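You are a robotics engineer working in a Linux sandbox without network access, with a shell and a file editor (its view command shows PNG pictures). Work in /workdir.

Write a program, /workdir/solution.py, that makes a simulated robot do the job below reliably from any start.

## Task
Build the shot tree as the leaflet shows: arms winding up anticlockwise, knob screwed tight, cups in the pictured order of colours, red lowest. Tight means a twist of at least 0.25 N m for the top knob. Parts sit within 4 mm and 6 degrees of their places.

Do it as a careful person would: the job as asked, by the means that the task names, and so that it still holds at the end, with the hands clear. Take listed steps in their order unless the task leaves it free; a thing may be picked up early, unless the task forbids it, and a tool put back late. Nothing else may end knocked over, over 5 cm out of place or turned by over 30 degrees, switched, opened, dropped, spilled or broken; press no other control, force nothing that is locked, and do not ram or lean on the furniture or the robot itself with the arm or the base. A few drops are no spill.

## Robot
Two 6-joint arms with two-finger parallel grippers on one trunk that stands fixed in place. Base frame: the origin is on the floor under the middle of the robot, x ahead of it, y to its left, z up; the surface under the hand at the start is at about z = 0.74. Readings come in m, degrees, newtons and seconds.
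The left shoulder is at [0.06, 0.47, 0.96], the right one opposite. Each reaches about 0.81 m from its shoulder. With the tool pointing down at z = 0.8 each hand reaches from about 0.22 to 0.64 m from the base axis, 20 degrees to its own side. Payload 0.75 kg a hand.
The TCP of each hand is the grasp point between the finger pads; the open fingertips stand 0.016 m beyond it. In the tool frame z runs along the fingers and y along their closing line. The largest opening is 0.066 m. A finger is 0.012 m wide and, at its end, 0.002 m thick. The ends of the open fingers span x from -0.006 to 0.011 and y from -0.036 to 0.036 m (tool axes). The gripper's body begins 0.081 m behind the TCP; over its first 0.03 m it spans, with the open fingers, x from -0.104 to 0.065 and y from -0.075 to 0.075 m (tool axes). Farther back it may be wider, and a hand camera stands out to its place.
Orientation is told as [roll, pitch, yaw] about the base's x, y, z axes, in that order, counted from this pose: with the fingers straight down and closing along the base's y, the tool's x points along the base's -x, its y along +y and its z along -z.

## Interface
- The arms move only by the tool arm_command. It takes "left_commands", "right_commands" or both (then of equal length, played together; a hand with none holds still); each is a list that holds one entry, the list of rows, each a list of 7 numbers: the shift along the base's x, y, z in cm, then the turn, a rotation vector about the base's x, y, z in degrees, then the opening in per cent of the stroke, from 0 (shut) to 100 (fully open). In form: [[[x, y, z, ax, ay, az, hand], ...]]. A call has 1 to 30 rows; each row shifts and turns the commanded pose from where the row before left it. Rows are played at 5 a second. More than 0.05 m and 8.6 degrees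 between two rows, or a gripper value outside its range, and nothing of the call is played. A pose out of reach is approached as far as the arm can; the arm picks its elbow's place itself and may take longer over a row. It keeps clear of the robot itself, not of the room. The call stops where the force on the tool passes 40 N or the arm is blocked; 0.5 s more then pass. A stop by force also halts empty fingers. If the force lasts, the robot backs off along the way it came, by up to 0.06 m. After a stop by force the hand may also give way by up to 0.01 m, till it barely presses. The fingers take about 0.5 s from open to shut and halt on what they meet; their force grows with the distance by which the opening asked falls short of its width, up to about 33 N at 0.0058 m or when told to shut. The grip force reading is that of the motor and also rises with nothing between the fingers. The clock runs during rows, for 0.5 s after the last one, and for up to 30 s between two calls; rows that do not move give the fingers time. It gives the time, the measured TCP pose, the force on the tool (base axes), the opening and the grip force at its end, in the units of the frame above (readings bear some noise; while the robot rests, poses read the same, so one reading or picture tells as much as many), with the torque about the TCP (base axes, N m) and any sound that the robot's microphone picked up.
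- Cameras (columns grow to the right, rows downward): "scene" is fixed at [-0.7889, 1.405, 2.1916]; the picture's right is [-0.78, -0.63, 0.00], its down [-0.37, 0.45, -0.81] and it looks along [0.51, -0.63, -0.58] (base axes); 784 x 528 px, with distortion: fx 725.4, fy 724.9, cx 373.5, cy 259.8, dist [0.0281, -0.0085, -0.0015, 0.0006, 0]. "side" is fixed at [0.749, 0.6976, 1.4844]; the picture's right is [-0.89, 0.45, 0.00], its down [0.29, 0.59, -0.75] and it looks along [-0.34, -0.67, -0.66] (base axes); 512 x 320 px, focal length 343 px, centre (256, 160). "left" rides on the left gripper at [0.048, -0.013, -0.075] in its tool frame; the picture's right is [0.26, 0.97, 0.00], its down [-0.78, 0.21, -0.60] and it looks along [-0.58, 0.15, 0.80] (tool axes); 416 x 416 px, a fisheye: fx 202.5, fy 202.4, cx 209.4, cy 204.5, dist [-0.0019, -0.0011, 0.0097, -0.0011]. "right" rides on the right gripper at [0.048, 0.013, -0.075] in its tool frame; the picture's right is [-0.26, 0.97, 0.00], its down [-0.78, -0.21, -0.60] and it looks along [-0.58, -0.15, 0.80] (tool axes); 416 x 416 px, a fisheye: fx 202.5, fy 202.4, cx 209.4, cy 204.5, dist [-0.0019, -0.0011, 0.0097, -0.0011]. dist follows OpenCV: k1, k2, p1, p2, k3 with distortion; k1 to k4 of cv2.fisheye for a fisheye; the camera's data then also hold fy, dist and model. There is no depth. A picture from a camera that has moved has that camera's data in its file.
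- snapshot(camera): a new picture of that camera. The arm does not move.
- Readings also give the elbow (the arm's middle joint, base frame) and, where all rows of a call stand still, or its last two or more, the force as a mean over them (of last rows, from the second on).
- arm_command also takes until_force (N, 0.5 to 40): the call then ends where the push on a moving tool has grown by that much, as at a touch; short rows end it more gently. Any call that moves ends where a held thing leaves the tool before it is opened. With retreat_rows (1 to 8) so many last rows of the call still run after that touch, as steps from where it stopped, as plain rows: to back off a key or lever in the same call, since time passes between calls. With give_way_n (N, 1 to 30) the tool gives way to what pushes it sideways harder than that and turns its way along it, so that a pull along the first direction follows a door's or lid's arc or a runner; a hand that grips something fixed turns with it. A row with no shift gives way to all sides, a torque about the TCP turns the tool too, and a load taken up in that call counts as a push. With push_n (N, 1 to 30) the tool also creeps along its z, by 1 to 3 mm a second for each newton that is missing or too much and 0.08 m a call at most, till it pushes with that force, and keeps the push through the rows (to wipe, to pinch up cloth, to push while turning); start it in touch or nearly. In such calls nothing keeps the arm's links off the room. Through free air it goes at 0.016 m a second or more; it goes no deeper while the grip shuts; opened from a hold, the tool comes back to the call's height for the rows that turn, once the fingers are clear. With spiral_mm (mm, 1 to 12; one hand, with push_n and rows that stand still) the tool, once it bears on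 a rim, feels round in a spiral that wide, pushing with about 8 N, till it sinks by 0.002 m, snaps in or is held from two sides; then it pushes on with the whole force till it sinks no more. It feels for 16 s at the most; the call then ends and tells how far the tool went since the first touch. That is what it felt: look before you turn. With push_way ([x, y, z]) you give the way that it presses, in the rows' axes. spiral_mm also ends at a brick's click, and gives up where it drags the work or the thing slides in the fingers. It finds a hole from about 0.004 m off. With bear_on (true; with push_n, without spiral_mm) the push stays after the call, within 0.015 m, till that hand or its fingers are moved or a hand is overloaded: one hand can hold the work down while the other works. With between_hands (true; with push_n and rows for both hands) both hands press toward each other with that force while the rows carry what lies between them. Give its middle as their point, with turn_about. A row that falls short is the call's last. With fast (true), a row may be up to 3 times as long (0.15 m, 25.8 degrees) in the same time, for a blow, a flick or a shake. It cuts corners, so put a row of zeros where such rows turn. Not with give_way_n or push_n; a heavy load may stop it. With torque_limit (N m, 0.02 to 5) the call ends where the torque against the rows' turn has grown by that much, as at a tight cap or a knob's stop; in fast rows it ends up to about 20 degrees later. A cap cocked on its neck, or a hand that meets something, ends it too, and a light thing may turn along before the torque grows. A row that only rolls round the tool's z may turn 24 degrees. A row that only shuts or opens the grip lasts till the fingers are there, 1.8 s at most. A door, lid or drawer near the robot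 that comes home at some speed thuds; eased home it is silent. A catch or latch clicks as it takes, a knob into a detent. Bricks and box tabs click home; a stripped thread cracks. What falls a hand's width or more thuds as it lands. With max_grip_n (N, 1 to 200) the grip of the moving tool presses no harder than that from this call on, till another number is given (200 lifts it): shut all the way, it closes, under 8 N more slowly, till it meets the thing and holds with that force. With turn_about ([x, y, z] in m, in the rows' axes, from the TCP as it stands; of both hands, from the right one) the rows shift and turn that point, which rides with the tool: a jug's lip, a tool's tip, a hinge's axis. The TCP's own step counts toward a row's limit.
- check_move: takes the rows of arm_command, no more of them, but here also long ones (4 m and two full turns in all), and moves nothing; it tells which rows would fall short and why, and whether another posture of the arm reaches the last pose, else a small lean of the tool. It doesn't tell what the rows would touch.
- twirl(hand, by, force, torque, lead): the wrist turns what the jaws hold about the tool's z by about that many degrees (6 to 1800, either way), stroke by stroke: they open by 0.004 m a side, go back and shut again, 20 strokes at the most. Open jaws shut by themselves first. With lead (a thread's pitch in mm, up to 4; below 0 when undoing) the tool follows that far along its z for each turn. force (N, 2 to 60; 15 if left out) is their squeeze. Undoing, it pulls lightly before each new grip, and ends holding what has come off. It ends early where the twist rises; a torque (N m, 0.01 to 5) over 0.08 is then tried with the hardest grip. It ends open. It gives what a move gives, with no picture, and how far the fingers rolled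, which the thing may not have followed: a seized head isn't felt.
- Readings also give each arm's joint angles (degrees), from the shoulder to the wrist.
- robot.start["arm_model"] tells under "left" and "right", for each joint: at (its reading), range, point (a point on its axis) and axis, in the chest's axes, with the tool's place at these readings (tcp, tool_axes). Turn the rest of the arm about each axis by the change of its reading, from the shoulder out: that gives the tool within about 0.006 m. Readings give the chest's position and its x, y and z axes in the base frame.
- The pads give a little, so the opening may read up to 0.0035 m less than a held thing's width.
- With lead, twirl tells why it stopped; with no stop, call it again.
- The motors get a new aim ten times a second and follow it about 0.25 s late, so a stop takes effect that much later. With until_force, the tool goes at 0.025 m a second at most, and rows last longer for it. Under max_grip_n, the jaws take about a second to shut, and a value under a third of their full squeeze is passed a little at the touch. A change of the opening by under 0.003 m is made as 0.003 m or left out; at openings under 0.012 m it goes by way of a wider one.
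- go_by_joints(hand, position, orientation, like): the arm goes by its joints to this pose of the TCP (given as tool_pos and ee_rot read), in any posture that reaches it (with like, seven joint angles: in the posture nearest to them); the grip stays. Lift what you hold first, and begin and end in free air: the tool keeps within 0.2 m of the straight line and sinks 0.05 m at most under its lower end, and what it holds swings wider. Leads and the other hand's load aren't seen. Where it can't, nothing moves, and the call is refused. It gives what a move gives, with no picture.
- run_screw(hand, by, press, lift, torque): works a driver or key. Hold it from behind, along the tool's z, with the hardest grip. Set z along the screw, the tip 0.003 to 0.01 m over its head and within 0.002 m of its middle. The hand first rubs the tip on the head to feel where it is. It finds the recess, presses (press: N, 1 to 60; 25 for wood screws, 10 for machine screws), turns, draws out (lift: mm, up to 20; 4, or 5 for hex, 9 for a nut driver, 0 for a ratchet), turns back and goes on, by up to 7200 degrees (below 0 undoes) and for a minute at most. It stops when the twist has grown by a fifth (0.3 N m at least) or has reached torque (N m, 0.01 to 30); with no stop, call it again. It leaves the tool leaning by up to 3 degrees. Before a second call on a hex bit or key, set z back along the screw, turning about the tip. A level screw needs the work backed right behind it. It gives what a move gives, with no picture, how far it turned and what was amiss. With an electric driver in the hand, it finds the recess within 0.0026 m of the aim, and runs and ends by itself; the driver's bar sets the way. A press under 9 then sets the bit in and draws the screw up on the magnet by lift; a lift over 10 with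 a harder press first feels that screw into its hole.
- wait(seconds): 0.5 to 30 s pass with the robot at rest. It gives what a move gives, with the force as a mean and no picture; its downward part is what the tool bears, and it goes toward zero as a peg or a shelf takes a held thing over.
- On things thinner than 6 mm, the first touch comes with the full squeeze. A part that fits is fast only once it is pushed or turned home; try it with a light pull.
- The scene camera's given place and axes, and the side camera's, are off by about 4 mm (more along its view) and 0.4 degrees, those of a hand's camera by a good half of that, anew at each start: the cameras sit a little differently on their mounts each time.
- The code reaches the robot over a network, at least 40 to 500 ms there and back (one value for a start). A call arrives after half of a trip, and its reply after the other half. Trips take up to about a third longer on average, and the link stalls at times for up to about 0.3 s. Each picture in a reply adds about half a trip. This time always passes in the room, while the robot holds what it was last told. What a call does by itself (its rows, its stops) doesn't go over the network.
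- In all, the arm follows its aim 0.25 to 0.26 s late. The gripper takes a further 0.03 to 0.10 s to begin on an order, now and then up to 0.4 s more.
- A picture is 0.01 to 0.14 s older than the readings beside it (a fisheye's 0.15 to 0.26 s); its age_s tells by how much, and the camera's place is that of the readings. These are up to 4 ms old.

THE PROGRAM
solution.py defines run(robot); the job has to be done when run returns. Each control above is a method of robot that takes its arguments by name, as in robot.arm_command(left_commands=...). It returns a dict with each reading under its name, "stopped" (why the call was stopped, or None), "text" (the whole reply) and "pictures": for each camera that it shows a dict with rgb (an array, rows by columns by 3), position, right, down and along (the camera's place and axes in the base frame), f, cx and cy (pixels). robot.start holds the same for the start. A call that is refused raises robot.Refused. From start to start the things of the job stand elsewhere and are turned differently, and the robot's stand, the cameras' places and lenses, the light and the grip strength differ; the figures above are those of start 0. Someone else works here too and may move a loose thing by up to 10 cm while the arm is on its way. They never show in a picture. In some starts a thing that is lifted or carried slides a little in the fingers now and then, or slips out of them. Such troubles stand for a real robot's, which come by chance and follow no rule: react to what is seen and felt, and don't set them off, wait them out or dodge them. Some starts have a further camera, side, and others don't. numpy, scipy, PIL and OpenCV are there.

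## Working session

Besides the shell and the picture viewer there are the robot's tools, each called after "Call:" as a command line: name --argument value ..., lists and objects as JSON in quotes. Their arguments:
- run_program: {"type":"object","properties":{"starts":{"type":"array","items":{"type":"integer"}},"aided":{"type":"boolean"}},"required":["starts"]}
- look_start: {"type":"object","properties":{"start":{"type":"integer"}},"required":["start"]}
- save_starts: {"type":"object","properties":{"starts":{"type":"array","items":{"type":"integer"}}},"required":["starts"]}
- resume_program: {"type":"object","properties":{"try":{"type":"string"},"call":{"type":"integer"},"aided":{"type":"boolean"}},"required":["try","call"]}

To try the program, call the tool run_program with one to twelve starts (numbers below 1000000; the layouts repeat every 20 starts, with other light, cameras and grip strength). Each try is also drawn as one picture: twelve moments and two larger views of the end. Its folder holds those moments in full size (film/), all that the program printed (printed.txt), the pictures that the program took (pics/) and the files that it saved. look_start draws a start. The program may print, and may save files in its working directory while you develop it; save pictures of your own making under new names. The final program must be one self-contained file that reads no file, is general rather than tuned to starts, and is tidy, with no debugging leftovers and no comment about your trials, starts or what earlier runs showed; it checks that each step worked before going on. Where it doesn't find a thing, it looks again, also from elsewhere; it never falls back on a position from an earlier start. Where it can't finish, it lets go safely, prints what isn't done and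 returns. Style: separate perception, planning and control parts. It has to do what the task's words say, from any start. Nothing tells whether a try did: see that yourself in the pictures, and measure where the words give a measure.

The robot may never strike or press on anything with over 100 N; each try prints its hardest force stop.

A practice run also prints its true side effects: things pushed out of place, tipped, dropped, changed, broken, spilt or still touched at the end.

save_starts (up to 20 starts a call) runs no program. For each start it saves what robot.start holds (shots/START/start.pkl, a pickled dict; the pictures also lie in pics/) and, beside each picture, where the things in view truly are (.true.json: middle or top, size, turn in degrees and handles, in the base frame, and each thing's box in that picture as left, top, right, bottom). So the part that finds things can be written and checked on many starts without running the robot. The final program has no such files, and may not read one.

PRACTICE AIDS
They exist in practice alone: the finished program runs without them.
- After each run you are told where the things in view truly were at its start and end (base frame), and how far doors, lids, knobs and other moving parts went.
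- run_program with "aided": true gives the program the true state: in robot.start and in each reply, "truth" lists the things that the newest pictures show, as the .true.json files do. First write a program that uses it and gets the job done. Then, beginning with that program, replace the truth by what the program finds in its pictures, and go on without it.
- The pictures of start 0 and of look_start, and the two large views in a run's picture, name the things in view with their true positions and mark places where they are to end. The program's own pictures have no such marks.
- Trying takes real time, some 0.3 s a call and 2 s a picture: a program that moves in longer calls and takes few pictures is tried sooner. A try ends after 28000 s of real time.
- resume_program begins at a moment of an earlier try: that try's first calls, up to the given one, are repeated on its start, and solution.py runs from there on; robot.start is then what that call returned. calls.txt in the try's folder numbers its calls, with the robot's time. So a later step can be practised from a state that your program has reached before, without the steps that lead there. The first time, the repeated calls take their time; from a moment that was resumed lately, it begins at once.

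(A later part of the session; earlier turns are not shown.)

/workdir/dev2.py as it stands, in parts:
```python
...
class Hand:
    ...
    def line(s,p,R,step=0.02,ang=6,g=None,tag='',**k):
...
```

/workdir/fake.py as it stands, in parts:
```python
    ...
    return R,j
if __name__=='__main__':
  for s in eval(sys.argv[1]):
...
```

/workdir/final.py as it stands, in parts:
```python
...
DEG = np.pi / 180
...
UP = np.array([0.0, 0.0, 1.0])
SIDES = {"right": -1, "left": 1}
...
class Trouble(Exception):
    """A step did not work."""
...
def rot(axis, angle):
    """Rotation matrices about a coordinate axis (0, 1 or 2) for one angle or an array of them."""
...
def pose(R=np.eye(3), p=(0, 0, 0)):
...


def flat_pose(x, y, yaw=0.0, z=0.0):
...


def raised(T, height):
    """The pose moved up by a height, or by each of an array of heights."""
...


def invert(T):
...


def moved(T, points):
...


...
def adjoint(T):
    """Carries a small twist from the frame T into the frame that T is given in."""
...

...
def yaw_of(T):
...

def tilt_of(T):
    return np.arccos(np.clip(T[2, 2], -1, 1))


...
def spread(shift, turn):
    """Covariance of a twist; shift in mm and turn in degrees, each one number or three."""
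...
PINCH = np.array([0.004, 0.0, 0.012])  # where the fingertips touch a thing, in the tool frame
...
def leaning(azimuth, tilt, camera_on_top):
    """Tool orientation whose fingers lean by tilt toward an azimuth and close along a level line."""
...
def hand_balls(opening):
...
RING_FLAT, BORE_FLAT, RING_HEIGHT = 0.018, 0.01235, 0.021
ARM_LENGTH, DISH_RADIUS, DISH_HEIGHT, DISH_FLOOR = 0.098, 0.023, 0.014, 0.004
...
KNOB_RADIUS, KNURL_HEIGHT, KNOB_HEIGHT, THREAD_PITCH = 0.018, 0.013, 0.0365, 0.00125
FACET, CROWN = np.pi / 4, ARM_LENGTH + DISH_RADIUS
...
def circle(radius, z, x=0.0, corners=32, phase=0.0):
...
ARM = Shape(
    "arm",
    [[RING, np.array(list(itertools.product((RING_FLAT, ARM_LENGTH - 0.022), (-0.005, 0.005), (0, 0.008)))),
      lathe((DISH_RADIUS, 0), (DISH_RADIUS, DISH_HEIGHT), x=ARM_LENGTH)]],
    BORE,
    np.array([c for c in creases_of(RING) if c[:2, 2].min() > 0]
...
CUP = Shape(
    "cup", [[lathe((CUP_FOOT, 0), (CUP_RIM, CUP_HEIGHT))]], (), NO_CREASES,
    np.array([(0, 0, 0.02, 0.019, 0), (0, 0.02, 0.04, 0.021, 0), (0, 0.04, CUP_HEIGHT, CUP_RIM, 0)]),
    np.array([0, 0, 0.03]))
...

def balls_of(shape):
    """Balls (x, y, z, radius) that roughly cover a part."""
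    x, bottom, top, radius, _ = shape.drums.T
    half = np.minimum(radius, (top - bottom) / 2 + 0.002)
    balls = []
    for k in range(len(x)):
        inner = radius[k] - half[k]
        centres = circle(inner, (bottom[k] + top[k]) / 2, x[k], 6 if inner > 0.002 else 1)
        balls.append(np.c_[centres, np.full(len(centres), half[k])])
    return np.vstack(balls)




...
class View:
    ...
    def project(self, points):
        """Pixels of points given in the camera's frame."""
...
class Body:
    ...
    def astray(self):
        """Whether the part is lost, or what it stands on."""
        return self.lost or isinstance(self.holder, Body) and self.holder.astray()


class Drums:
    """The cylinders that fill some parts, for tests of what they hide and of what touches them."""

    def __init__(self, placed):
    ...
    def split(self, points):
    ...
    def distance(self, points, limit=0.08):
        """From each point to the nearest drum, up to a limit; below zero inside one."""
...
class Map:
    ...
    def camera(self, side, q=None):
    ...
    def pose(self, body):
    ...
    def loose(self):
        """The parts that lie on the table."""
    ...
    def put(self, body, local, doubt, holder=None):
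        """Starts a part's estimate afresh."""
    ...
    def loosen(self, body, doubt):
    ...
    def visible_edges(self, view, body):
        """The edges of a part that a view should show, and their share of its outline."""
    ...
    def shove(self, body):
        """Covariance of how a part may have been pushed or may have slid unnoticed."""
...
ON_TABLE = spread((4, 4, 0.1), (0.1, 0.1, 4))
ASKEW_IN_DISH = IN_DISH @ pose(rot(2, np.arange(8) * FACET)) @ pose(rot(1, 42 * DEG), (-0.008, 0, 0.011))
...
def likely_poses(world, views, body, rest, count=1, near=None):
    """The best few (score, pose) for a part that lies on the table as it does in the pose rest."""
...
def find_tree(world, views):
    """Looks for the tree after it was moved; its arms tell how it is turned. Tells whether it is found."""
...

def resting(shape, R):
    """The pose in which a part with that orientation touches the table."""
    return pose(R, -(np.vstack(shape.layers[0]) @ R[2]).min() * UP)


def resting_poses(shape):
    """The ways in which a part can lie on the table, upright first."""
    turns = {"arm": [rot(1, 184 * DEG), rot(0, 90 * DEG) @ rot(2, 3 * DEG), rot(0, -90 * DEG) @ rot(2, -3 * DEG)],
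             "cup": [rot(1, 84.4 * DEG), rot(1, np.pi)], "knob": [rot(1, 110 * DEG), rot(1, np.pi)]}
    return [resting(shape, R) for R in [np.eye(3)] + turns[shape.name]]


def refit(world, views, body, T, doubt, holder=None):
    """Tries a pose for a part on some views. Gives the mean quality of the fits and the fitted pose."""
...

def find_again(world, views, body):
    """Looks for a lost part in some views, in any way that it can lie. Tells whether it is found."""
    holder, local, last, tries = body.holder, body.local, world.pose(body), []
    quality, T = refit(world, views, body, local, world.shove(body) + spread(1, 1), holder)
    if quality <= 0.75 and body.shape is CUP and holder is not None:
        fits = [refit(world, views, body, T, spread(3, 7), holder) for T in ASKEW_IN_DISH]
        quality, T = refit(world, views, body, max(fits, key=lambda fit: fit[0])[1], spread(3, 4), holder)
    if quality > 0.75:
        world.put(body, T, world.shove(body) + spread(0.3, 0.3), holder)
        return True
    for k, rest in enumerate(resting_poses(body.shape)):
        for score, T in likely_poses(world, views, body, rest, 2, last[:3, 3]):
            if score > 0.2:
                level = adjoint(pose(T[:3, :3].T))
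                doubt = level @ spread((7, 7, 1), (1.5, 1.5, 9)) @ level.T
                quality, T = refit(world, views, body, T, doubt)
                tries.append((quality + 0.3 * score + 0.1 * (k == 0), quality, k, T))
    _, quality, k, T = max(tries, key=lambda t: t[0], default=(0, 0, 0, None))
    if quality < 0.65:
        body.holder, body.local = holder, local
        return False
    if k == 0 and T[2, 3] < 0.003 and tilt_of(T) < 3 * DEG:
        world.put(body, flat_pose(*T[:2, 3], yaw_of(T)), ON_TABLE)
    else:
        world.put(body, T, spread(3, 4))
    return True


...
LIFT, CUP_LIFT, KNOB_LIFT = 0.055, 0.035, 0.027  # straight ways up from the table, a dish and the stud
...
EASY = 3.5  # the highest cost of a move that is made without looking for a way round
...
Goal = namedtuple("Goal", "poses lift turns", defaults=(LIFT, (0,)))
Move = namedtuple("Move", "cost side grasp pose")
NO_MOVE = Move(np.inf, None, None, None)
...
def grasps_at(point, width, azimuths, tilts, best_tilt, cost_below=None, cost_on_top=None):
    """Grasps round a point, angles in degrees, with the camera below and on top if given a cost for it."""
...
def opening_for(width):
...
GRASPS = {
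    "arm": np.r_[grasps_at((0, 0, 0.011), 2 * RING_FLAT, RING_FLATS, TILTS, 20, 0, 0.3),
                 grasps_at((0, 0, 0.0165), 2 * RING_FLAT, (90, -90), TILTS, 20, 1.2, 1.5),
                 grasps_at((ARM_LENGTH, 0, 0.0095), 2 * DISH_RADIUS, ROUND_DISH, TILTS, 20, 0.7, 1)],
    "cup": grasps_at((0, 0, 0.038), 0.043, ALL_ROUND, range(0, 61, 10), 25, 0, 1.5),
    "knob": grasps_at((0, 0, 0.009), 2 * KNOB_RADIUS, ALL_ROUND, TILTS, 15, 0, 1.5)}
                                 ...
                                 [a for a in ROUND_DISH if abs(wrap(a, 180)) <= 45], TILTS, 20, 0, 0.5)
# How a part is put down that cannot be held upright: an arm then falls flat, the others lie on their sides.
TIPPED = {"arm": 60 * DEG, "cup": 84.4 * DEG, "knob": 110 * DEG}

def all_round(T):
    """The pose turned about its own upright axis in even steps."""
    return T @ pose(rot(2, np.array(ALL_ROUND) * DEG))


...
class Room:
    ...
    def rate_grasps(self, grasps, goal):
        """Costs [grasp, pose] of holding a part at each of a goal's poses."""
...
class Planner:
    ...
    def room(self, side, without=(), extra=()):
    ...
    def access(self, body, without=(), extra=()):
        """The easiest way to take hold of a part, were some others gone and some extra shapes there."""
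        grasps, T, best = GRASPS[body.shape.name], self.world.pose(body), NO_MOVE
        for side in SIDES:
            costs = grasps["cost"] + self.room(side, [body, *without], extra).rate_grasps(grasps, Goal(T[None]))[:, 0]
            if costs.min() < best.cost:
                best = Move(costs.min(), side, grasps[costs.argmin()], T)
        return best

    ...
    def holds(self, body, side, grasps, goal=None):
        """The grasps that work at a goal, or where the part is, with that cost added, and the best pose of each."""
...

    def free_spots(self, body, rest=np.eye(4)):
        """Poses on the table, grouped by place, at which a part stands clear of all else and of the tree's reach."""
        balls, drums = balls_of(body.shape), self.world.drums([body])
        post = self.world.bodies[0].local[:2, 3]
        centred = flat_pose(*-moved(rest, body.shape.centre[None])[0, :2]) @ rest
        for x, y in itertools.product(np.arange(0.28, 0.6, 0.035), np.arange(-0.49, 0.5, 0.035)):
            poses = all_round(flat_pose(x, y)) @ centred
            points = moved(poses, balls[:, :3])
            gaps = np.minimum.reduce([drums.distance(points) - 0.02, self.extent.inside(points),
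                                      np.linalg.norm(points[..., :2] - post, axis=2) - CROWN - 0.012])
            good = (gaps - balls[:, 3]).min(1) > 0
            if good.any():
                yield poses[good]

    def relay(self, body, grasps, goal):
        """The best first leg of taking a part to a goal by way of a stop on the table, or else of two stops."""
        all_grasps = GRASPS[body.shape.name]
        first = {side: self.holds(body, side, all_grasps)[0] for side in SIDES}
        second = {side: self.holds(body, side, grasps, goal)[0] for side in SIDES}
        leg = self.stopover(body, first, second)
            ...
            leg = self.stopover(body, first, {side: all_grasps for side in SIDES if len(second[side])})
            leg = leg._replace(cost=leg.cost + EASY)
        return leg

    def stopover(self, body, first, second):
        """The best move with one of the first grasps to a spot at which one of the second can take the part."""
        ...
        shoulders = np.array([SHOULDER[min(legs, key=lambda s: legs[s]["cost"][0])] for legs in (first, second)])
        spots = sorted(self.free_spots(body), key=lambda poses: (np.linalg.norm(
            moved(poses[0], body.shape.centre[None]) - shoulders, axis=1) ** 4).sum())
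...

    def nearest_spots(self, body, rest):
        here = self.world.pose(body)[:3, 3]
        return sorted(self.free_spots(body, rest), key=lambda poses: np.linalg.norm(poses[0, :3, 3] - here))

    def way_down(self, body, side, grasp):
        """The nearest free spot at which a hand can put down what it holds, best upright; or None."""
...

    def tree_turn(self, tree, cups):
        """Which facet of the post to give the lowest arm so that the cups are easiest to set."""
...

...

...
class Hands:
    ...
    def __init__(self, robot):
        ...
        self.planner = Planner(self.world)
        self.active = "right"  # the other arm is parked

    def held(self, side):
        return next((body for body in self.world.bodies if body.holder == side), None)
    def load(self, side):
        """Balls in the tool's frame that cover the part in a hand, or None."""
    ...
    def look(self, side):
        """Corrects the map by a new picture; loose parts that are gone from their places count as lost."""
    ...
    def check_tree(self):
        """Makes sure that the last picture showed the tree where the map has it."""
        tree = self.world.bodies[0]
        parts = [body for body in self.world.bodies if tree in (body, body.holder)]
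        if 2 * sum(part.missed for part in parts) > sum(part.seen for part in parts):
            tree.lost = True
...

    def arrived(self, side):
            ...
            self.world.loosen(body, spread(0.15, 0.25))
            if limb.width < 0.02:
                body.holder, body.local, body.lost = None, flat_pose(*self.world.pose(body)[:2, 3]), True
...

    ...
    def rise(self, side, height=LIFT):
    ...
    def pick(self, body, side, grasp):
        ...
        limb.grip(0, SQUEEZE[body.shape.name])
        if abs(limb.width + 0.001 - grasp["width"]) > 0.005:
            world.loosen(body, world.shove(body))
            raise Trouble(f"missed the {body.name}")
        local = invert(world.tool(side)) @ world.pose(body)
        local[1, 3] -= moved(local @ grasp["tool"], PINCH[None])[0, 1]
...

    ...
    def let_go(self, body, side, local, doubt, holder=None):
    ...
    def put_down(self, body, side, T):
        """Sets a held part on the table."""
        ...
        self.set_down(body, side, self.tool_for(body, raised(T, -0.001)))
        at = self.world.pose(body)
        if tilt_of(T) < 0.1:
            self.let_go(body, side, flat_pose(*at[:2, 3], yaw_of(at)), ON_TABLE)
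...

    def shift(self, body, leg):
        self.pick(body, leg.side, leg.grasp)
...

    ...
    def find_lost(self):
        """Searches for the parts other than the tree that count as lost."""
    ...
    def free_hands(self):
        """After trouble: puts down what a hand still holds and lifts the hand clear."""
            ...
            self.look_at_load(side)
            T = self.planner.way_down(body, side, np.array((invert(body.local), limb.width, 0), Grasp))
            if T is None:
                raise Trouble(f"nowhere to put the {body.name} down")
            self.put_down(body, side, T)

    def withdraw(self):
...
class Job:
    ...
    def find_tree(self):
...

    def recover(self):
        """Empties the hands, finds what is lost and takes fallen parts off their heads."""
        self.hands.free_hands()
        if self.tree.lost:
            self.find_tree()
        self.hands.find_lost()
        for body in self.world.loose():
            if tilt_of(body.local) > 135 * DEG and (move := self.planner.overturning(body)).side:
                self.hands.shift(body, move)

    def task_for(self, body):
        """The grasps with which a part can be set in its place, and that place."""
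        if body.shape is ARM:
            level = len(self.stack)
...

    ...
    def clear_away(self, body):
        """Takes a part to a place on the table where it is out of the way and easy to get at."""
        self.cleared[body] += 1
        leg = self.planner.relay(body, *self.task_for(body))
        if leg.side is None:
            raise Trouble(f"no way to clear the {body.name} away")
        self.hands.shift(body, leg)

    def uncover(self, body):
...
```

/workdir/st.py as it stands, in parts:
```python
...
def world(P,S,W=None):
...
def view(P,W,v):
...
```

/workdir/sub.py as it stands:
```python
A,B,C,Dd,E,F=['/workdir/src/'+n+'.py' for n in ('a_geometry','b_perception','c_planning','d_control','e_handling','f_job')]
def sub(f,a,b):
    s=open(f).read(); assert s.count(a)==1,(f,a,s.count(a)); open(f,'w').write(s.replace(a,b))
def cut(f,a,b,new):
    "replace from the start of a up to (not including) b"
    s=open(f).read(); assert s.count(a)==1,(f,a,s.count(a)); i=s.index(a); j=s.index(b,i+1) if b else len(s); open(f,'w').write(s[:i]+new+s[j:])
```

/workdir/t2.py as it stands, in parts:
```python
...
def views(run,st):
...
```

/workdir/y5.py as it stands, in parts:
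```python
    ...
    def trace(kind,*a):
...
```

```bash
cd /workdir; cat > ed1.py <<'EOF'
from sub import *
# geometry
sub(A,'''def tilt_of(T):
    return np.arccos(np.clip(T[2, 2], -1, 1))''','''def tilt_of(T):
    return np.arccos(np.clip(T[..., 2, 2], -1, 1))''')
sub(A,'''def balls_of(shape):''','''def resting(shape, R):
    """The poses in which a part with the orientations R touches the table."""
    return pose(R, np.multiply.outer(-(R[..., 2, :] @ np.vstack(shape.layers[0]).T).min(-1), UP))


def balls_of(shape):''')
cut(B,'def resting(shape, R):','def resting_poses','')
sub(B,'''        return self.lost or isinstance(self.holder, Body) and self.holder.astray()
''','''        return self.lost or isinstance(self.holder, Body) and self.holder.astray()

    def awry(self):
        """Whether a loose part does not stand flat on the table."""
        return self.holder is None and (tilt_of(self.local) > 3 * DEG or self.local[2, 3] > 0.004)
''')
# planning
cut(C,'# How a part is put down that cannot','def all_round','''# Orientations of a hand that sets a part down, and the tilts up to which a part that is let go of falls upright.
ATTITUDES = np.array([rot(0, roll * DEG) @ leaning(0, tilt * DEG, on_top)
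                      for roll in (0, 38, -38) for tilt in range(0, 61, 15) for on_top in (False, True)])
RIGHTS_ITSELF = {"arm": 61 * DEG, "cup": 16 * DEG, "knob": 35 * DEG}
NOT_RIGHTED = 20  # the cost of leaving a part lying


def pinches(point, width, azimuths, R=np.eye(3)):
    """Grasps from all directions about some closing lines, which R turns out of the level."""
    grasps = grasps_at(R.T @ point, width, azimuths, range(0, 360, 15), 0, 0, 0)
    grasps["tool"], grasps["cost"] = pose(R) @ grasps["tool"], 0
    return grasps


ANY_GRASPS = {
    "arm": np.r_[pinches((0, 0, 0.0105), 2 * RING_FLAT, (0, 45, -45)),
                 pinches((ARM_LENGTH, 0, 0.007), 2 * DISH_RADIUS, (0, 30, -30, 60, -60)),
                 pinches((0.047, 0, 0.004), 0.008, (0,), rot(0, np.pi / 2))],
    "cup": pinches((0, 0, 0.038), 0.043, range(0, 180, 15)),
    "knob": pinches((0, 0, 0.007), 2 * KNOB_RADIUS, range(0, 180, 15))}


def awkwardness(tools):
    """A cost for hands that lean far or close along a sloping line."""
    return ((np.pi - tilt_of(tools)) / (50 * DEG)) ** 2 + (tools[..., 2, 1] / 0.3) ** 2


def grasps_for(shape, T):
    """Of all grasps, those that a hand coming straight down can take on a part that lies in the pose T."""
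    grasps, part = ANY_GRASPS[shape.name].copy(), Drums([(shape, T)])
    grasps["cost"] = awkwardness(T @ grasps["tool"])

    def fits(grasp):
        hand = hand_balls(opening_for(grasp["width"]))
        return (part.distance(moved(raised(T @ grasp["tool"], np.linspace(0, LIFT, 8)), hand[:, :3])) > hand[:, 3]).all()

    return grasps[[grasp["cost"] < 3.5 and fits(grasp) for grasp in grasps]]


def ways_to_rest(shape, grasp):
    """Poses in which a hand with that grasp can leave a part on the table, and their costs."""
    rests = resting(shape, np.r_[np.eye(3)[None], ATTITUDES @ grasp["tool"][:3, :3].T])
    tools, hand = rests @ grasp["tool"], hand_balls(opening_for(grasp["width"]))
    centres = moved(rests, shape.centre[None])[:, 0, 2]
    free = (moved(tools, hand[:, :3])[..., 2] - hand[:, 3] > 0.003).all(1) & (tilt_of(tools) > 115 * DEG)
    free &= moved(tools, PINCH[None])[:, 0, 2] > centres - 0.01  # else the part would fall onto the hand
    costs = awkwardness(tools) + 60 * centres + NOT_RIGHTED * (tilt_of(rests) > RIGHTS_ITSELF[shape.name])
    costs[1:] += 0.5
    return rests[free], costs[free]


''')
sub(C,'''        grasps, T, best = GRASPS[body.shape.name], self.world.pose(body), NO_MOVE
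        for side in SIDES:
            costs = grasps["cost"] + self.room(side, [body, *without], extra).rate_grasps(grasps, Goal(T[None]))[:, 0]
            if costs.min() < best.cost:''','''        T, best = self.world.pose(body), NO_MOVE
        grasps = grasps_for(body.shape, T) if body.awry() else GRASPS[body.shape.name]
        for side in SIDES:
            costs = grasps["cost"] + self.room(side, [body, *without], extra).rate_grasps(grasps, Goal(T[None]))[:, 0]
            if costs.min(initial=np.inf) < best.cost:''')
sub(C,'''    def free_spots(self, body, rest=np.eye(4)):''','''    def free_spots(self, body, rest):''')
sub(C,'''        post = self.world.bodies[0].local[:2, 3]
''','''        tree = self.world.bodies[0]
        post, crown = tree.local[:2, 3], CROWN + (0.1 if tree.lost else 0.012)
''')
sub(C,'''axis=2) - CROWN - 0.012])''','''axis=2) - crown])''')
sub(C,'''            leg = leg._replace(cost=leg.cost + EASY)
        return leg

    def stopover(self, body, first, second):''','''            leg = leg._replace(cost=leg.cost + EASY)
        return leg if leg.side else self.rescue(body)

    def stopover(self, body, first, second, rest=np.eye(4)):''')
sub(C,'self.free_spots(body), key','self.free_spots(body, rest), key')
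cut(C,'    def nearest_spots(','    def tree_turn','''    def way_down(self, body, side, grasp, rest):
        """The move to the nearest free spot at which a hand can easily leave a part in the pose rest."""
        here = self.world.pose(body)[:3, 3]
        for poses in sorted(self.free_spots(body, rest), key=lambda poses: np.linalg.norm(poses[0, :3, 3] - here)):
            usable, best = self.holds(body, side, grasp[None], Goal(poses))
            if len(usable) and usable["cost"][0] < grasp["cost"] + 1:
                return Move(usable["cost"][0], side, grasp, best[0])
        return NO_MOVE

    def rescue(self, body, first=None):
        """The best move, with any grasp or one of the first, that rights a part or lays it where that can be done."""
        shape = body.shape
        first = first or {side: self.holds(body, side, grasps_for(shape, self.world.pose(body)))[0] for side in SIDES}
        options = [(grasp["cost"] + cost, cost < NOT_RIGHTED, side, grasp, rest) for side in first
                   for grasp in first[side] for rest, cost in zip(*ways_to_rest(shape, grasp))]
        for cost, righted, side, grasp, rest in sorted(options, key=lambda option: option[0])[:6]:
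            if righted:
                move = self.way_down(body, side, grasp, rest)
            else:
                onward = grasps_for(shape, rest)
                onward["cost"] += [ways_to_rest(shape, g)[1].min(initial=np.inf) for g in onward]
                move = self.stopover(body, {side: grasp[None]}, {other: onward for other in SIDES}, rest)
            if move.side:
                return move._replace(cost=cost + EASY)
        return NO_MOVE

''')
# handling
sub(E,'''        self.active = "right"  # the other arm is parked
''','''        self.active = "right"  # the other arm is parked
        self.gripped = 0.0  # the width of what its hand has taken
''')
sub(E,'if limb.width < 0.02:','if limb.width < 0.4 * self.gripped:')
sub(E,'''        if abs(limb.width + 0.001 - grasp["width"]) > 0.005:
            world.loosen(body, world.shove(body))
            raise Trouble(f"missed the {body.name}")
''','''        self.gripped = grasp["width"]
        if abs(limb.width + 0.001 - self.gripped) > 0.005:
            body.lost = True
            raise Trouble(f"missed the {body.name}")
''')
cut(E,'''        at = self.world.pose(body)
        if tilt_of(T) < 0.1:''','    def shift(','''        at, upright = self.world.pose(body), tilt_of(T) < 3 * DEG
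        self.let_go(body, side, flat_pose(*at[:2, 3], yaw_of(at)) if upright else at, ON_TABLE)
        body.lost = not upright  # it has yet to be seen how it settles
        self.rise(side)
        self.look(side)
        body.lost |= not body.seen

''')
sub(E,'''            T = self.planner.way_down(body, side, np.array((invert(body.local), limb.width, 0), Grasp))
            if T is None:
                raise Trouble(f"nowhere to put the {body.name} down")
            self.put_down(body, side, T)
''','''            move = self.planner.rescue(body, {side: np.array([(invert(body.local), limb.width, 0)], Grasp)})
            if move.side is None:
                raise Trouble(f"nowhere to put the {body.name} down")
            self.put_down(body, side, move.pose)
''')
# job
cut(F,'    def recover(self):','    def task_for','''    def recover(self):
        """Empties the hands, finds what is lost and sets fallen parts upright, the uppermost first."""
        self.hands.free_hands()
        if self.tree.lost:
            self.find_tree()
        self.hands.find_lost()
        for _ in range(3):
            for body in sorted(self.world.loose(), key=lambda b: -moved(b.local, b.shape.centre[None])[0, 2]):
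                if body.awry():
                    self.uncover(body)
                    self.clear_away(body)

''')
sub(F,'''        """Takes a part to a place on the table where it is out of the way and easy to get at."""
        self.cleared[body] += 1
        leg = self.planner.relay(body, *self.task_for(body))
        if leg.side is None:
            raise Trouble(f"no way to clear the {body.name} away")
        self.hands.shift(body, leg)
''','''        """Takes a part, if a hand can, to a place on the table where it is out of the way and easy to get at."""
        self.cleared[body] += not body.awry()
        leg = self.planner.rescue(body) if body.awry() else self.planner.relay(body, *self.task_for(body))
        trace("step", "clear away", body.name, body.awry(), leg.cost, leg.side and tilt_of(leg.pose) / DEG)
        if leg.side:
            self.hands.shift(body, leg)
''')
EOF
PYTHONPATH=. python3 ed1.py; cat harness.py; cat y5.py; cat y6.py; cat devlog.py; ls states
```

```text
import pickle,sys,glob,time,traceback,types,cv2,numpy as np
np.set_printoptions(precision=2,suppress=True,linewidth=200)
def load(parts='*',root='/workdir/src'):
    m=types.ModuleType('prog'); sys.modules['prog']=m; m.trace=lambda *a:None
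    for f in sorted(glob.glob(root+'/'+parts+'_*.py')): exec(compile(open(f).read(),f,'exec'),m.__dict__)
    return m
def slim(r):
    r=dict(r); r.pop('arm_model',None)
    r['pictures']={c:dict(p,rgb=cv2.imencode('.png',p['rgb'])[1]) for c,p in (r.get('pictures') or {}).items()}
    return r
def fat(r):
    r=dict(r); r['pictures']={c:dict(p,rgb=cv2.imdecode(p['rgb'],1)) for c,p in r['pictures'].items()}
    return r
class Recorder:
    def __init__(s,robot):
        s.robot=robot; s.start=robot.start; s.Refused=robot.Refused; s.log=[]; s.file=open('log.pkl','wb'); s.keep('start',{},robot.start)
    def keep(s,name,k,r): s.log.append(0); pickle.dump((name,k,slim(r)),s.file); s.file.flush(); s.time=r.get('time_s',getattr(s,'__dict__').get('time'))
    def __getattr__(s,name):
        def call(**k):
            r=getattr(s.robot,name)(**k); s.keep(name,k,r); return r
        return call
def main(robot,f):
    rec=Recorder(robot); out=sys.stdout; sys.stdout=open('out.txt','w',buffering=1); t=time.time(); c=time.process_time()
    try: f(rec)
    except Exception: traceback.print_exc(file=sys.stdout); print(traceback.format_exc()[-600:],file=out)
    finally:
        sys.stdout.close(); sys.stdout=out; print(''.join(l for l in open('out.txt') if l.startswith(('Setback','Stopping','Not done','The shot','While')))[-900:],end='')
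        print('calls',len(rec.log),'real',round(time.time()-t),'cpu',round(time.process_time()-c))
def log(run,start=None):
    f=open(glob.glob('/workdir/runs/%03d_start%s'%(run,'*' if start is None else start))[0]+'/log.pkl','rb'); L=[]
    while f.peek(1): L.append(pickle.load(f))
    return L[0] if isinstance(L[0],list) else L
import sys,pickle,types,replay,harness,st,numpy as np,cv2,io,contextlib
cv2.setNumThreads(1)
run=int(sys.argv[1])
for s in map(int,sys.argv[2:]):
    P=harness.load(root='/workdir/old/src_%03d'%run); R=replay.Replay(run,s); job=P.Job(R); out=[]
    src=open('runs/%03d_start%d/solution.py'%(run,s)).read()
    if 'def inject' in src:
        ns={'P':P,'np':np}; exec(src[src.index('def inject'):src.index('def job')],ns); ns['inject'](job,R)
    pic=job.hands.picture
    def picture(side):
        v=pic(side); v.raw=(side,R.log[-1][2]['pictures'][side],v.q,job.hands.limbs[side].width); v.call=len(R.log)-1; return v
    job.hands.picture=picture
    fa=P.find_again
    def again(W,views,body):
        S=st.dump(P,job); S.update(kind='again',call=len(R.log)-1,body=W.bodies.index(body),views=[v.raw+(v.camera,) for v in views])
        S['ok']=fa(W,views,body); S['result']=W.pose(body); out.append(S); return S['ok']
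    P.find_again=again
    def trace(kind,*a):
        if kind=='step' and a[0]=='TROUBLE': out.append(dict(st.dump(P,job),kind='trouble',call=len(R.log)-1,text=str(a[1])))
    P.trace=trace
    try:
        with contextlib.redirect_stdout(io.StringIO()): job.build()
    except replay.End as e: print(e)
    pickle.dump(out[:70],open('states/%d_%d.pkl'%(run,s),'wb')); print(run,s,len(out),flush=True)
import harness,numpy as np
P=harness.load(); L=harness.log(32,502)
for i in (322,362,364,366,368,369,371):
    r=L[i][2]
    if 'left_joint angles' in r: print(i,P.inverse('left',P.tool_reading('left',r))/P.DEG,r['left_joint angles'],len(L[i][1].get('left_commands',[[]])[0]))
import numpy as np,pickle,cv2,os
def attach(P,job,rec=None,draw=True):
    D=P.DEG; fits=[]; W=job.world; os.makedirs('ov',exist_ok=True)
    def n(): return len(rec.log)-1 if rec else 0
    def trace(kind,*a):
        if kind=='force': a[0].force=a[1]
        elif kind=='fit':
            v,b,e,share,f=a; T=P.invert(v.camera)@W.pose(b)@P.from_twist(f.twist); fits.append((b,share,f,v.project(P.moved(T,e.points)),v))
        elif kind=='look':
            v=a[0]; F=[f for f in fits if f[4] is v]; fits.clear()
            print('   look c%d'%n(),' '.join('%s%s:%.2f/%.2f/%d'%(b.name[:3],'*' if b.holder in P.SIDES else '',s,f.quality,f.surprise) for b,s,f,_,_ in F if b.holder in P.SIDES or b.shape is P.TREE or f.quality<0.6 or f.surprise>15),'n',len(F),*['LOST '+b.name for b in W.bodies if b.lost])
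            if draw:
                im=cv2.resize(np.clip(v.tone[:,:,::-1]*185,0,255).astype(np.uint8),None,fx=2,fy=2,interpolation=cv2.INTER_CUBIC)
                for b,s,f,px,_ in F:
                    for p in px: cv2.circle(im,(int(round(p[0]*2+.5)),int(round(p[1]*2+.5))),1,(0,255,0) if b.seen else (0,0,255),-1)
                cv2.imwrite('ov/%04d.jpg'%n(),im,[1,88])
        elif kind=='travel': print('   travel c%d'%n(),a[0][0],a[1]/D)
        elif kind=='path':
            T=W.tool(a[0]); L=job.hands.limbs[a[0]]; print('   path c%d'%n(),a[0][0],'at',T[:3,3]*1000,'err',(T[:3,3]-a[1][:3,3])*1000,P.to_twist(P.pose(T[:3,:3]@a[1][:3,:3].T))[3:]/D,'F',L.force,'T',L.torque,'w %.1f'%(L.width*1000))
        elif kind=='align': print('   align',a[0]/[1e-3,1e-3,D])
        elif kind=='found': a[1]<0.45 and print('weak',a[0],a[1])
        elif kind=='yaw': print('yaw',((a[0]-a[0].min())[::2]*1000).round().astype(int))
        elif kind=='step':
            o=[]
            for x in a:
                if getattr(x,'dtype',None)==P.Grasp: T=x['tool']; x='tilt %d %s az %d%s cost %.1f'%(round(np.arccos(-T[2,2])/D),'top' if T[2,0]>0 else 'below',round(np.arctan2(T[1,2],T[0,2])/D),' dish' if T[0,3]>0.05 else '',x['cost'])
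                o.append(round(float(x),4) if isinstance(x,float) else x)
            print('c%d'%n(),*o)
        else: print('  ',kind,*a)
    P.trace=trace
31_405.pkl
31_407.pkl
31_417.pkl
32_500.pkl
32_501.pkl
32_502.pkl
32_508.pkl
32_510.pkl
32_512.pkl
32_514.pkl
32_516.pkl
```

```bash
cd /workdir; cat > y7.py <<'EOF'
import pickle,glob,numpy as np,harness
P=harness.load()
for f in sorted(glob.glob('states/*.pkl')):
    print(f); last=None;n=0
    for i,S in enumerate(pickle.load(open(f,'rb'))):
        if S['kind']=='again':
            T=S['result']; b=S['bodies'][S['body']]; t='%s%d ok%d c(%d %d %d) tilt %d up(%.1f %.1f) yaw %d'%(b[0],S['body'],S['ok'],*(P.moved(T,getattr(P,b[0].upper()).centre[None])[0]*1000),P.tilt_of(T)/P.DEG,*T[2,:2],P.yaw_of(T)/P.DEG)
        else: t=S['text']
        if t!=last and n<9: print('  ',i,'c',S['call'],t); n+=1
        last=t
EOF
python3 y7.py
```

```text
states/31_405.pkl
   0 c 160 cup3 ok1 c(494 -521 29) tilt 0 up(-0.0 0.0) yaw -2
   1 c 238 cup6 ok1 c(286 16 30) tilt 0 up(0.0 0.0) yaw 3
   2 c 247 the arm slipped out of the left hand
   3 c 252 arm14 ok1 c(406 102 7) tilt 0 up(-0.0 0.0) yaw -6
states/31_407.pkl
   0 c 127 the arm is not where it was
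   1 c 132 arm14 ok1 c(340 47 8) tilt 0 up(0.0 0.0) yaw -87
   2 c 135 the arm is not where it was
   3 c 140 arm14 ok1 c(385 76 8) tilt 0 up(0.0 0.0) yaw -79
   4 c 298 the arm slipped out of the left hand
   5 c 304 arm13 ok1 c(552 16 8) tilt 0 up(0.0 0.0) yaw 161
states/31_417.pkl
   0 c 77 cup2 ok1 c(536 419 30) tilt 0 up(-0.0 0.0) yaw 0
   1 c 160 cannot get the fingers round the arm
   2 c 165 arm8 ok1 c(358 -234 8) tilt 0 up(0.0 0.0) yaw -77
   3 c 346 cup2 ok1 c(536 419 29) tilt 0 up(0.0 0.0) yaw 0
states/32_500.pkl
   0 c 52 the arm slipped out of the left hand
   1 c 57 arm8 ok1 c(290 123 8) tilt 0 up(0.0 0.0) yaw -146
   2 c 103 cup5 ok1 c(476 -403 29) tilt 1 up(-0.0 0.0) yaw 0
   3 c 137 the arm is not where it was
   4 c 141 arm14 ok1 c(313 -345 8) tilt 0 up(0.0 0.0) yaw -46
   5 c 161 arm10 ok1 c(630 22 7) tilt 0 up(-0.0 -0.0) yaw -72
   6 c 196 the arm slipped out of the right hand
   7 c 202 arm14 ok1 c(347 -284 8) tilt 0 up(0.0 0.0) yaw -88
   8 c 233 the tree is not where it was
states/32_501.pkl
   0 c 224 the arm slipped out of the left hand
   1 c 229 arm13 ok1 c(350 -92 20) tilt 89 up(0.0 1.0) yaw -60
   2 c 268 no way to clear the arm away
   5 c 319 the arm slipped out of the right hand
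   6 c 325 arm13 ok1 c(343 -86 20) tilt 90 up(0.0 1.0) yaw -43
   7 c 379 the knob slipped out of the right hand
   8 c 384 knob17 ok0 c(426 -26 13) tilt 0 up(0.0 0.0) yaw 0
   14 c 398 knob17 ok1 c(369 -14 23) tilt 179 up(0.0 0.0) yaw 179
   15 c 398 no way to take the knob to its place
states/32_502.pkl
   0 c 171 the arm slipped out of the left hand
   1 c 176 arm12 ok1 c(285 -81 8) tilt 0 up(0.0 0.0) yaw -61
   2 c 233 cup5 ok1 c(391 -442 29) tilt 0 up(0.0 -0.0) yaw 1
   3 c 238 cup16 ok1 c(494 -415 29) tilt 0 up(-0.0 -0.0) yaw 1
   4 c 241 the arm is not where it was
   5 c 245 arm14 ok1 c(387 177 8) tilt 0 up(0.0 0.0) yaw 85
   6 c 259 the tree is not where it was
   7 c 287 the arm slipped out of the left hand
   8 c 292 arm7 ok1 c(314 14 8) tilt 0 up(0.0 0.0) yaw -50
states/32_508.pkl
   0 c 167 the arm slipped out of the right hand
   1 c 172 arm12 ok1 c(573 -106 15) tilt 5 up(0.1 0.0) yaw -28
   2 c 423 the knob slipped out of the right hand
   3 c 428 knob17 ok1 c(399 -24 13) tilt 0 up(0.0 0.0) yaw 0
   4 c 428 no way to take the knob to its place
states/32_510.pkl
   0 c 69 the arm slipped out of the left hand
   1 c 75 arm11 ok0 c(579 22 8) tilt 0 up(0.0 0.0) yaw 0
   3 c 81 arm11 ok1 c(599 96 22) tilt 90 up(0.1 -1.0) yaw 159
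   4 c 81 no way to clear the arm away
   7 c 85 the arm is not where it was
   8 c 89 arm12 ok0 c(302 193 8) tilt 0 up(0.0 0.0) yaw -103
   9 c 92 arm12 ok1 c(303 196 8) tilt 0 up(0.0 0.0) yaw 77
   10 c 214 cup16 ok1 c(530 -440 29) tilt 1 up(-0.0 -0.0) yaw -3
   11 c 300 arm11 ok1 c(484 169 8) tilt 0 up(0.0 0.0) yaw 153
states/32_512.pkl
   0 c 164 the arm slipped out of the right hand
   1 c 169 arm13 ok0 c(705 -450 8) tilt 0 up(0.0 0.0) yaw 0
   2 c 172 arm13 ok1 c(653 -400 8) tilt 0 up(0.0 0.0) yaw 91
   3 c 230 the arm slipped out of the right hand
   4 c 235 arm13 ok1 c(615 -169 20) tilt 89 up(0.0 1.0) yaw 161
   5 c 235 no way to clear the arm away
   8 c 265 the tree is not where it was
   9 c 378 no way to take the arm to its place
states/32_514.pkl
   0 c 47 missed the arm
   1 c 99 cup4 ok1 c(454 437 29) tilt 0 up(0.0 0.0) yaw 0
   2 c 103 the arm is not where it was
   3 c 108 arm13 ok1 c(334 184 8) tilt 0 up(0.0 0.0) yaw 118
   4 c 112 arm14 ok1 c(285 -254 8) tilt 0 up(0.0 0.0) yaw -81
   5 c 121 the tree is not where it was
   6 c 149 cup3 ok1 c(386 -381 29) tilt 0 up(-0.0 -0.0) yaw 2
   7 c 155 cup4 ok1 c(454 437 29) tilt 0 up(0.0 0.0) yaw 0
   8 c 161 arm7 ok0 c(285 -255 7) tilt 0 up(-0.0 0.0) yaw -81
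states/32_516.pkl
   0 c 49 the arm slipped out of the right hand
   1 c 54 arm12 ok1 c(662 -139 7) tilt 1 up(0.0 -0.0) yaw 20
   2 c 84 the arm slipped out of the right hand
   3 c 90 arm14 ok0 c(544 -177 8) tilt 0 up(0.0 0.0) yaw 0
   8 c 102 arm14 ok1 c(540 -162 8) tilt 0 up(0.0 0.0) yaw 5
   9 c 105 the arm is not where it was
   10 c 110 arm14 ok0 c(540 -162 8) tilt 0 up(0.0 0.0) yaw 5
   12 c 115 arm14 ok1 c(536 -169 17) tilt 175 up(0.1 0.0) yaw -168
   13 c 115 no way to clear the arm away
```

```bash
cd /workdir; cat > ed2.py <<'EOF'
from sub import *
cut(B,'def find_again(','','''def reversed_arm(T):
    """The pose of an arm with its ring and its dish the other way round."""
    middle = moved(T, np.array([[ARM_LENGTH / 2 + 0.002, 0, 0]]))[0]
    return flat_pose(*middle[:2], np.pi) @ flat_pose(*-middle[:2]) @ T


def guesses(world, views, body):
    """Poses worth trying for a part that has fallen or was moved, each with a cost and a covariance."""
    near = world.pose(body)[:3, 3]
    for k, rest in enumerate(resting_poses(body.shape)):
        for score, T in likely_poses(world, views, body, rest, 2, near):
            for T in [] if score < 0.15 else [T, reversed_arm(T)] if body.shape is ARM else [T]:
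                level = adjoint(pose(T[:3, :3].T, body.shape.centre))
                cost = 0.05 * (k > 0) - 0.2 * score
                yield cost, T, level @ spread((7, 7, 1), (1.5, 1.5, 9)) @ level.T
                yield cost + 0.05, raised(T, 0.011), level @ spread(7, 8) @ level.T  # on top of something


def find_again(world, views, body, least):
    """Looks for a lost part in some views, in any way that it can lie. Tells whether it fits at least so well."""
    holder, local = body.holder, body.local
    options = [(-0.2, local, world.shove(body) + spread(1, 1), holder)]
    if body.shape is CUP and holder is not None:
        options += [(-0.1, T, spread(3, 7), holder) for T in ASKEW_IN_DISH]
    options += [(*guess, None) for guess in guesses(world, views, body)]
    tries = []
    for cost, T, doubt, on in options:
        quality, T = refit(world, views, body, T, doubt, on)
        if quality > 0.4:
            quality, T = refit(world, views[::-1], body, T, doubt / 6, on)
        tries.append((quality - cost, quality, T, on))
    _, quality, T, on = max(tries, key=lambda t: t[0])
    trace("again", body.name, sorted(tries, key=lambda t: -t[0])[:3])
    body.holder, body.local = holder, local
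    if quality > least:
        world.put(body, T, spread(3, 4), on)
        if on is None and not body.awry():
            world.put(body, flat_pose(*T[:2, 3], yaw_of(T)), ON_TABLE)
    return not body.lost
''')
EOF
sed -i 's/^cut(B,.def find_again(.,..,/cut(B,"def find_again(",None,/' ed2.py; PYTHONPATH=. python3 ed2.py
cat > y8.py <<'EOF'
"y8.py name:index ... : runs find_again on saved states, draws the results"
import pickle,sys,glob,time,numpy as np,harness,st,cv2
P=harness.load(); rows=[]
def say(b,T): return 'c(%d %d %d) tilt %d up(%.1f %.1f) yaw %d'%(*(P.moved(T,b.shape.centre[None])[0]*1000),P.tilt_of(T)/P.DEG,*T[2,:2],P.yaw_of(T)/P.DEG)
def crop(W,v,b,size=200):
    T=W.pose(b); c=v.project(P.moved(P.invert(v.camera)@T,b.shape.centre[None]))[0]; d=np.linalg.norm(T[:3,3]-v.camera[:3,3]); h=(0.1 if b.shape is P.ARM else 0.06)/d*200; k=size/2/h
    im=cv2.warpAffine(np.clip(v.tone[:,:,::-1]*185,0,255).astype(np.uint8),np.array([[k,0,size/2-k*c[0]],[0,k,size/2-k*c[1]]]),(size,size),flags=cv2.INTER_CUBIC)
    e,_=W.visible_edges(v,b)
    for p in v.project(P.moved(P.invert(v.camera)@T,e.points)): cv2.circle(im,tuple(((p-c)*k+size/2).round().astype(int)),1,(0,0,255) if b.lost else (0,255,0),-1)
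    return im
if __name__=='__main__':
  for a in sys.argv[1:]:
    n,i=a.split(':'); S=pickle.load(open('states/%s.pkl'%n,'rb'))[int(i)]
    W=st.world(P,S); b=W.bodies[S['body']]; V=[st.view(P,W,v) for v in S['views']]; got=[]
    P.trace=lambda k,*x: got.extend(x[1]) if k=='again' else None
    t=time.time(); ok=P.find_again(W,V,b,0.5); print(a,b.name,len(V),'views %.1fs'%(time.time()-t))
    for s,q,T,on in got: print('     %.2f q %.2f'%(s,q),say(b,T),on and on.name or '')
    ims=[crop(W,v,b) for v in V[-3:]]; ims+=[ims[0]*0]*(3-len(ims)); cv2.putText(ims[0],a,(2,14),0,0.5,(255,0,0),1); rows.append(np.hstack(ims))
  rows+=[rows[0]*0]*(len(rows)%2); cv2.imwrite('v/a.png',np.vstack([np.hstack(rows[k:k+2]) for k in range(0,len(rows),2)]))
EOF
python3 y8.py 32_500:7 32_501:1 32_501:8 32_501:9 32_508:1 32_508:3 32_510:2 32_510:8 32_516:3 32_516:4 32_514:8 32_514:9
```

```text
32_500:7 arm 2 views 3.0s
     1.16 q 0.99 c(346 -284 8) tilt 0 up(0.0 0.0) yaw -88 
     1.11 q 0.99 c(346 -284 8) tilt 0 up(0.0 0.0) yaw -88 
     0.84 q 0.80 c(346 -284 10) tilt 176 up(-0.1 -0.0) yaw -88 
32_501:1 arm 2 views 2.6s
     1.05 q 0.94 c(351 -92 20) tilt 89 up(0.0 1.0) yaw -59 
     1.00 q 0.94 c(351 -92 20) tilt 89 up(0.0 1.0) yaw -59 
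     0.79 q 0.68 c(351 -94 21) tilt 87 up(-0.0 -1.0) yaw 124 
32_501:8 knob 2 views 0.6s
     0.47 q 0.41 c(465 -92 20) tilt 6 up(0.0 0.1) yaw 0 
     0.39 q 0.32 c(465 -88 16) tilt 110 up(-0.9 0.0) yaw -162 
     0.36 q 0.25 c(455 -87 12) tilt 0 up(-0.0 0.0) yaw 0 
32_501:9 knob 3 views 0.7s
     0.53 q 0.52 c(458 -97 36) tilt 173 up(0.0 -0.1) yaw -179 
     0.47 q 0.41 c(465 -92 20) tilt 6 up(0.0 0.1) yaw 0 
     0.40 q 0.34 c(468 -88 17) tilt 110 up(-0.9 0.0) yaw -159 
32_508:1 arm 2 views 3.0s
     0.88 q 0.75 c(573 -105 12) tilt 4 up(0.1 -0.0) yaw -29 
     0.87 q 0.78 c(573 -106 16) tilt 6 up(0.1 0.0) yaw -28 
     0.86 q 0.66 c(571 -121 11) tilt 2 up(0.0 -0.0) yaw -9 
32_508:3 knob 2 views 0.6s
     0.52 q 0.32 c(382 -36 12) tilt 0 up(0.0 -0.0) yaw 0 
     0.44 q 0.42 c(218 264 23) tilt 179 up(0.0 -0.0) yaw 175 
     0.43 q 0.36 c(398 -72 12) tilt 0 up(-0.0 -0.0) yaw -1 
32_510:2 arm 3 views 3.0s
     0.95 q 0.89 c(599 99 17) tilt 175 up(0.1 -0.0) yaw 161 
     0.90 q 0.89 c(599 99 17) tilt 175 up(0.1 -0.0) yaw 161 
     0.87 q 0.76 c(599 99 15) tilt 7 up(0.1 -0.0) yaw 161 
32_510:8 arm 2 views 2.7s
     1.08 q 0.93 c(302 197 7) tilt 1 up(-0.0 0.0) yaw 77 
     1.02 q 0.93 c(302 197 7) tilt 1 up(-0.0 0.0) yaw 77 
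     0.95 q 0.86 c(301 197 9) tilt 176 up(-0.1 -0.0) yaw 77 
32_516:3 arm 2 views 2.8s
     0.92 q 0.86 c(536 -170 17) tilt 12 up(0.1 -0.2) yaw -168 
     0.91 q 0.80 c(538 -170 13) tilt 6 up(0.1 -0.1) yaw -168 
     0.82 q 0.76 c(537 -170 16) tilt 177 up(0.0 0.0) yaw -168 
32_516:4 arm 3 views 3.3s
     0.95 q 0.84 c(538 -170 14) tilt 9 up(0.1 -0.1) yaw -168 
     0.93 q 0.86 c(536 -170 18) tilt 14 up(0.1 -0.2) yaw -168 
     0.85 q 0.78 c(537 -170 18) tilt 174 up(0.1 0.1) yaw -169 
32_514:8 arm 2 views 1.5s
     0.20 q 0.00 c(285 -255 7) tilt 0 up(-0.0 0.0) yaw -81 
32_514:9 arm 3 views 1.4s
     0.20 q 0.00 c(286 -255 7) tilt 0 up(-0.0 0.0) yaw -81 
```

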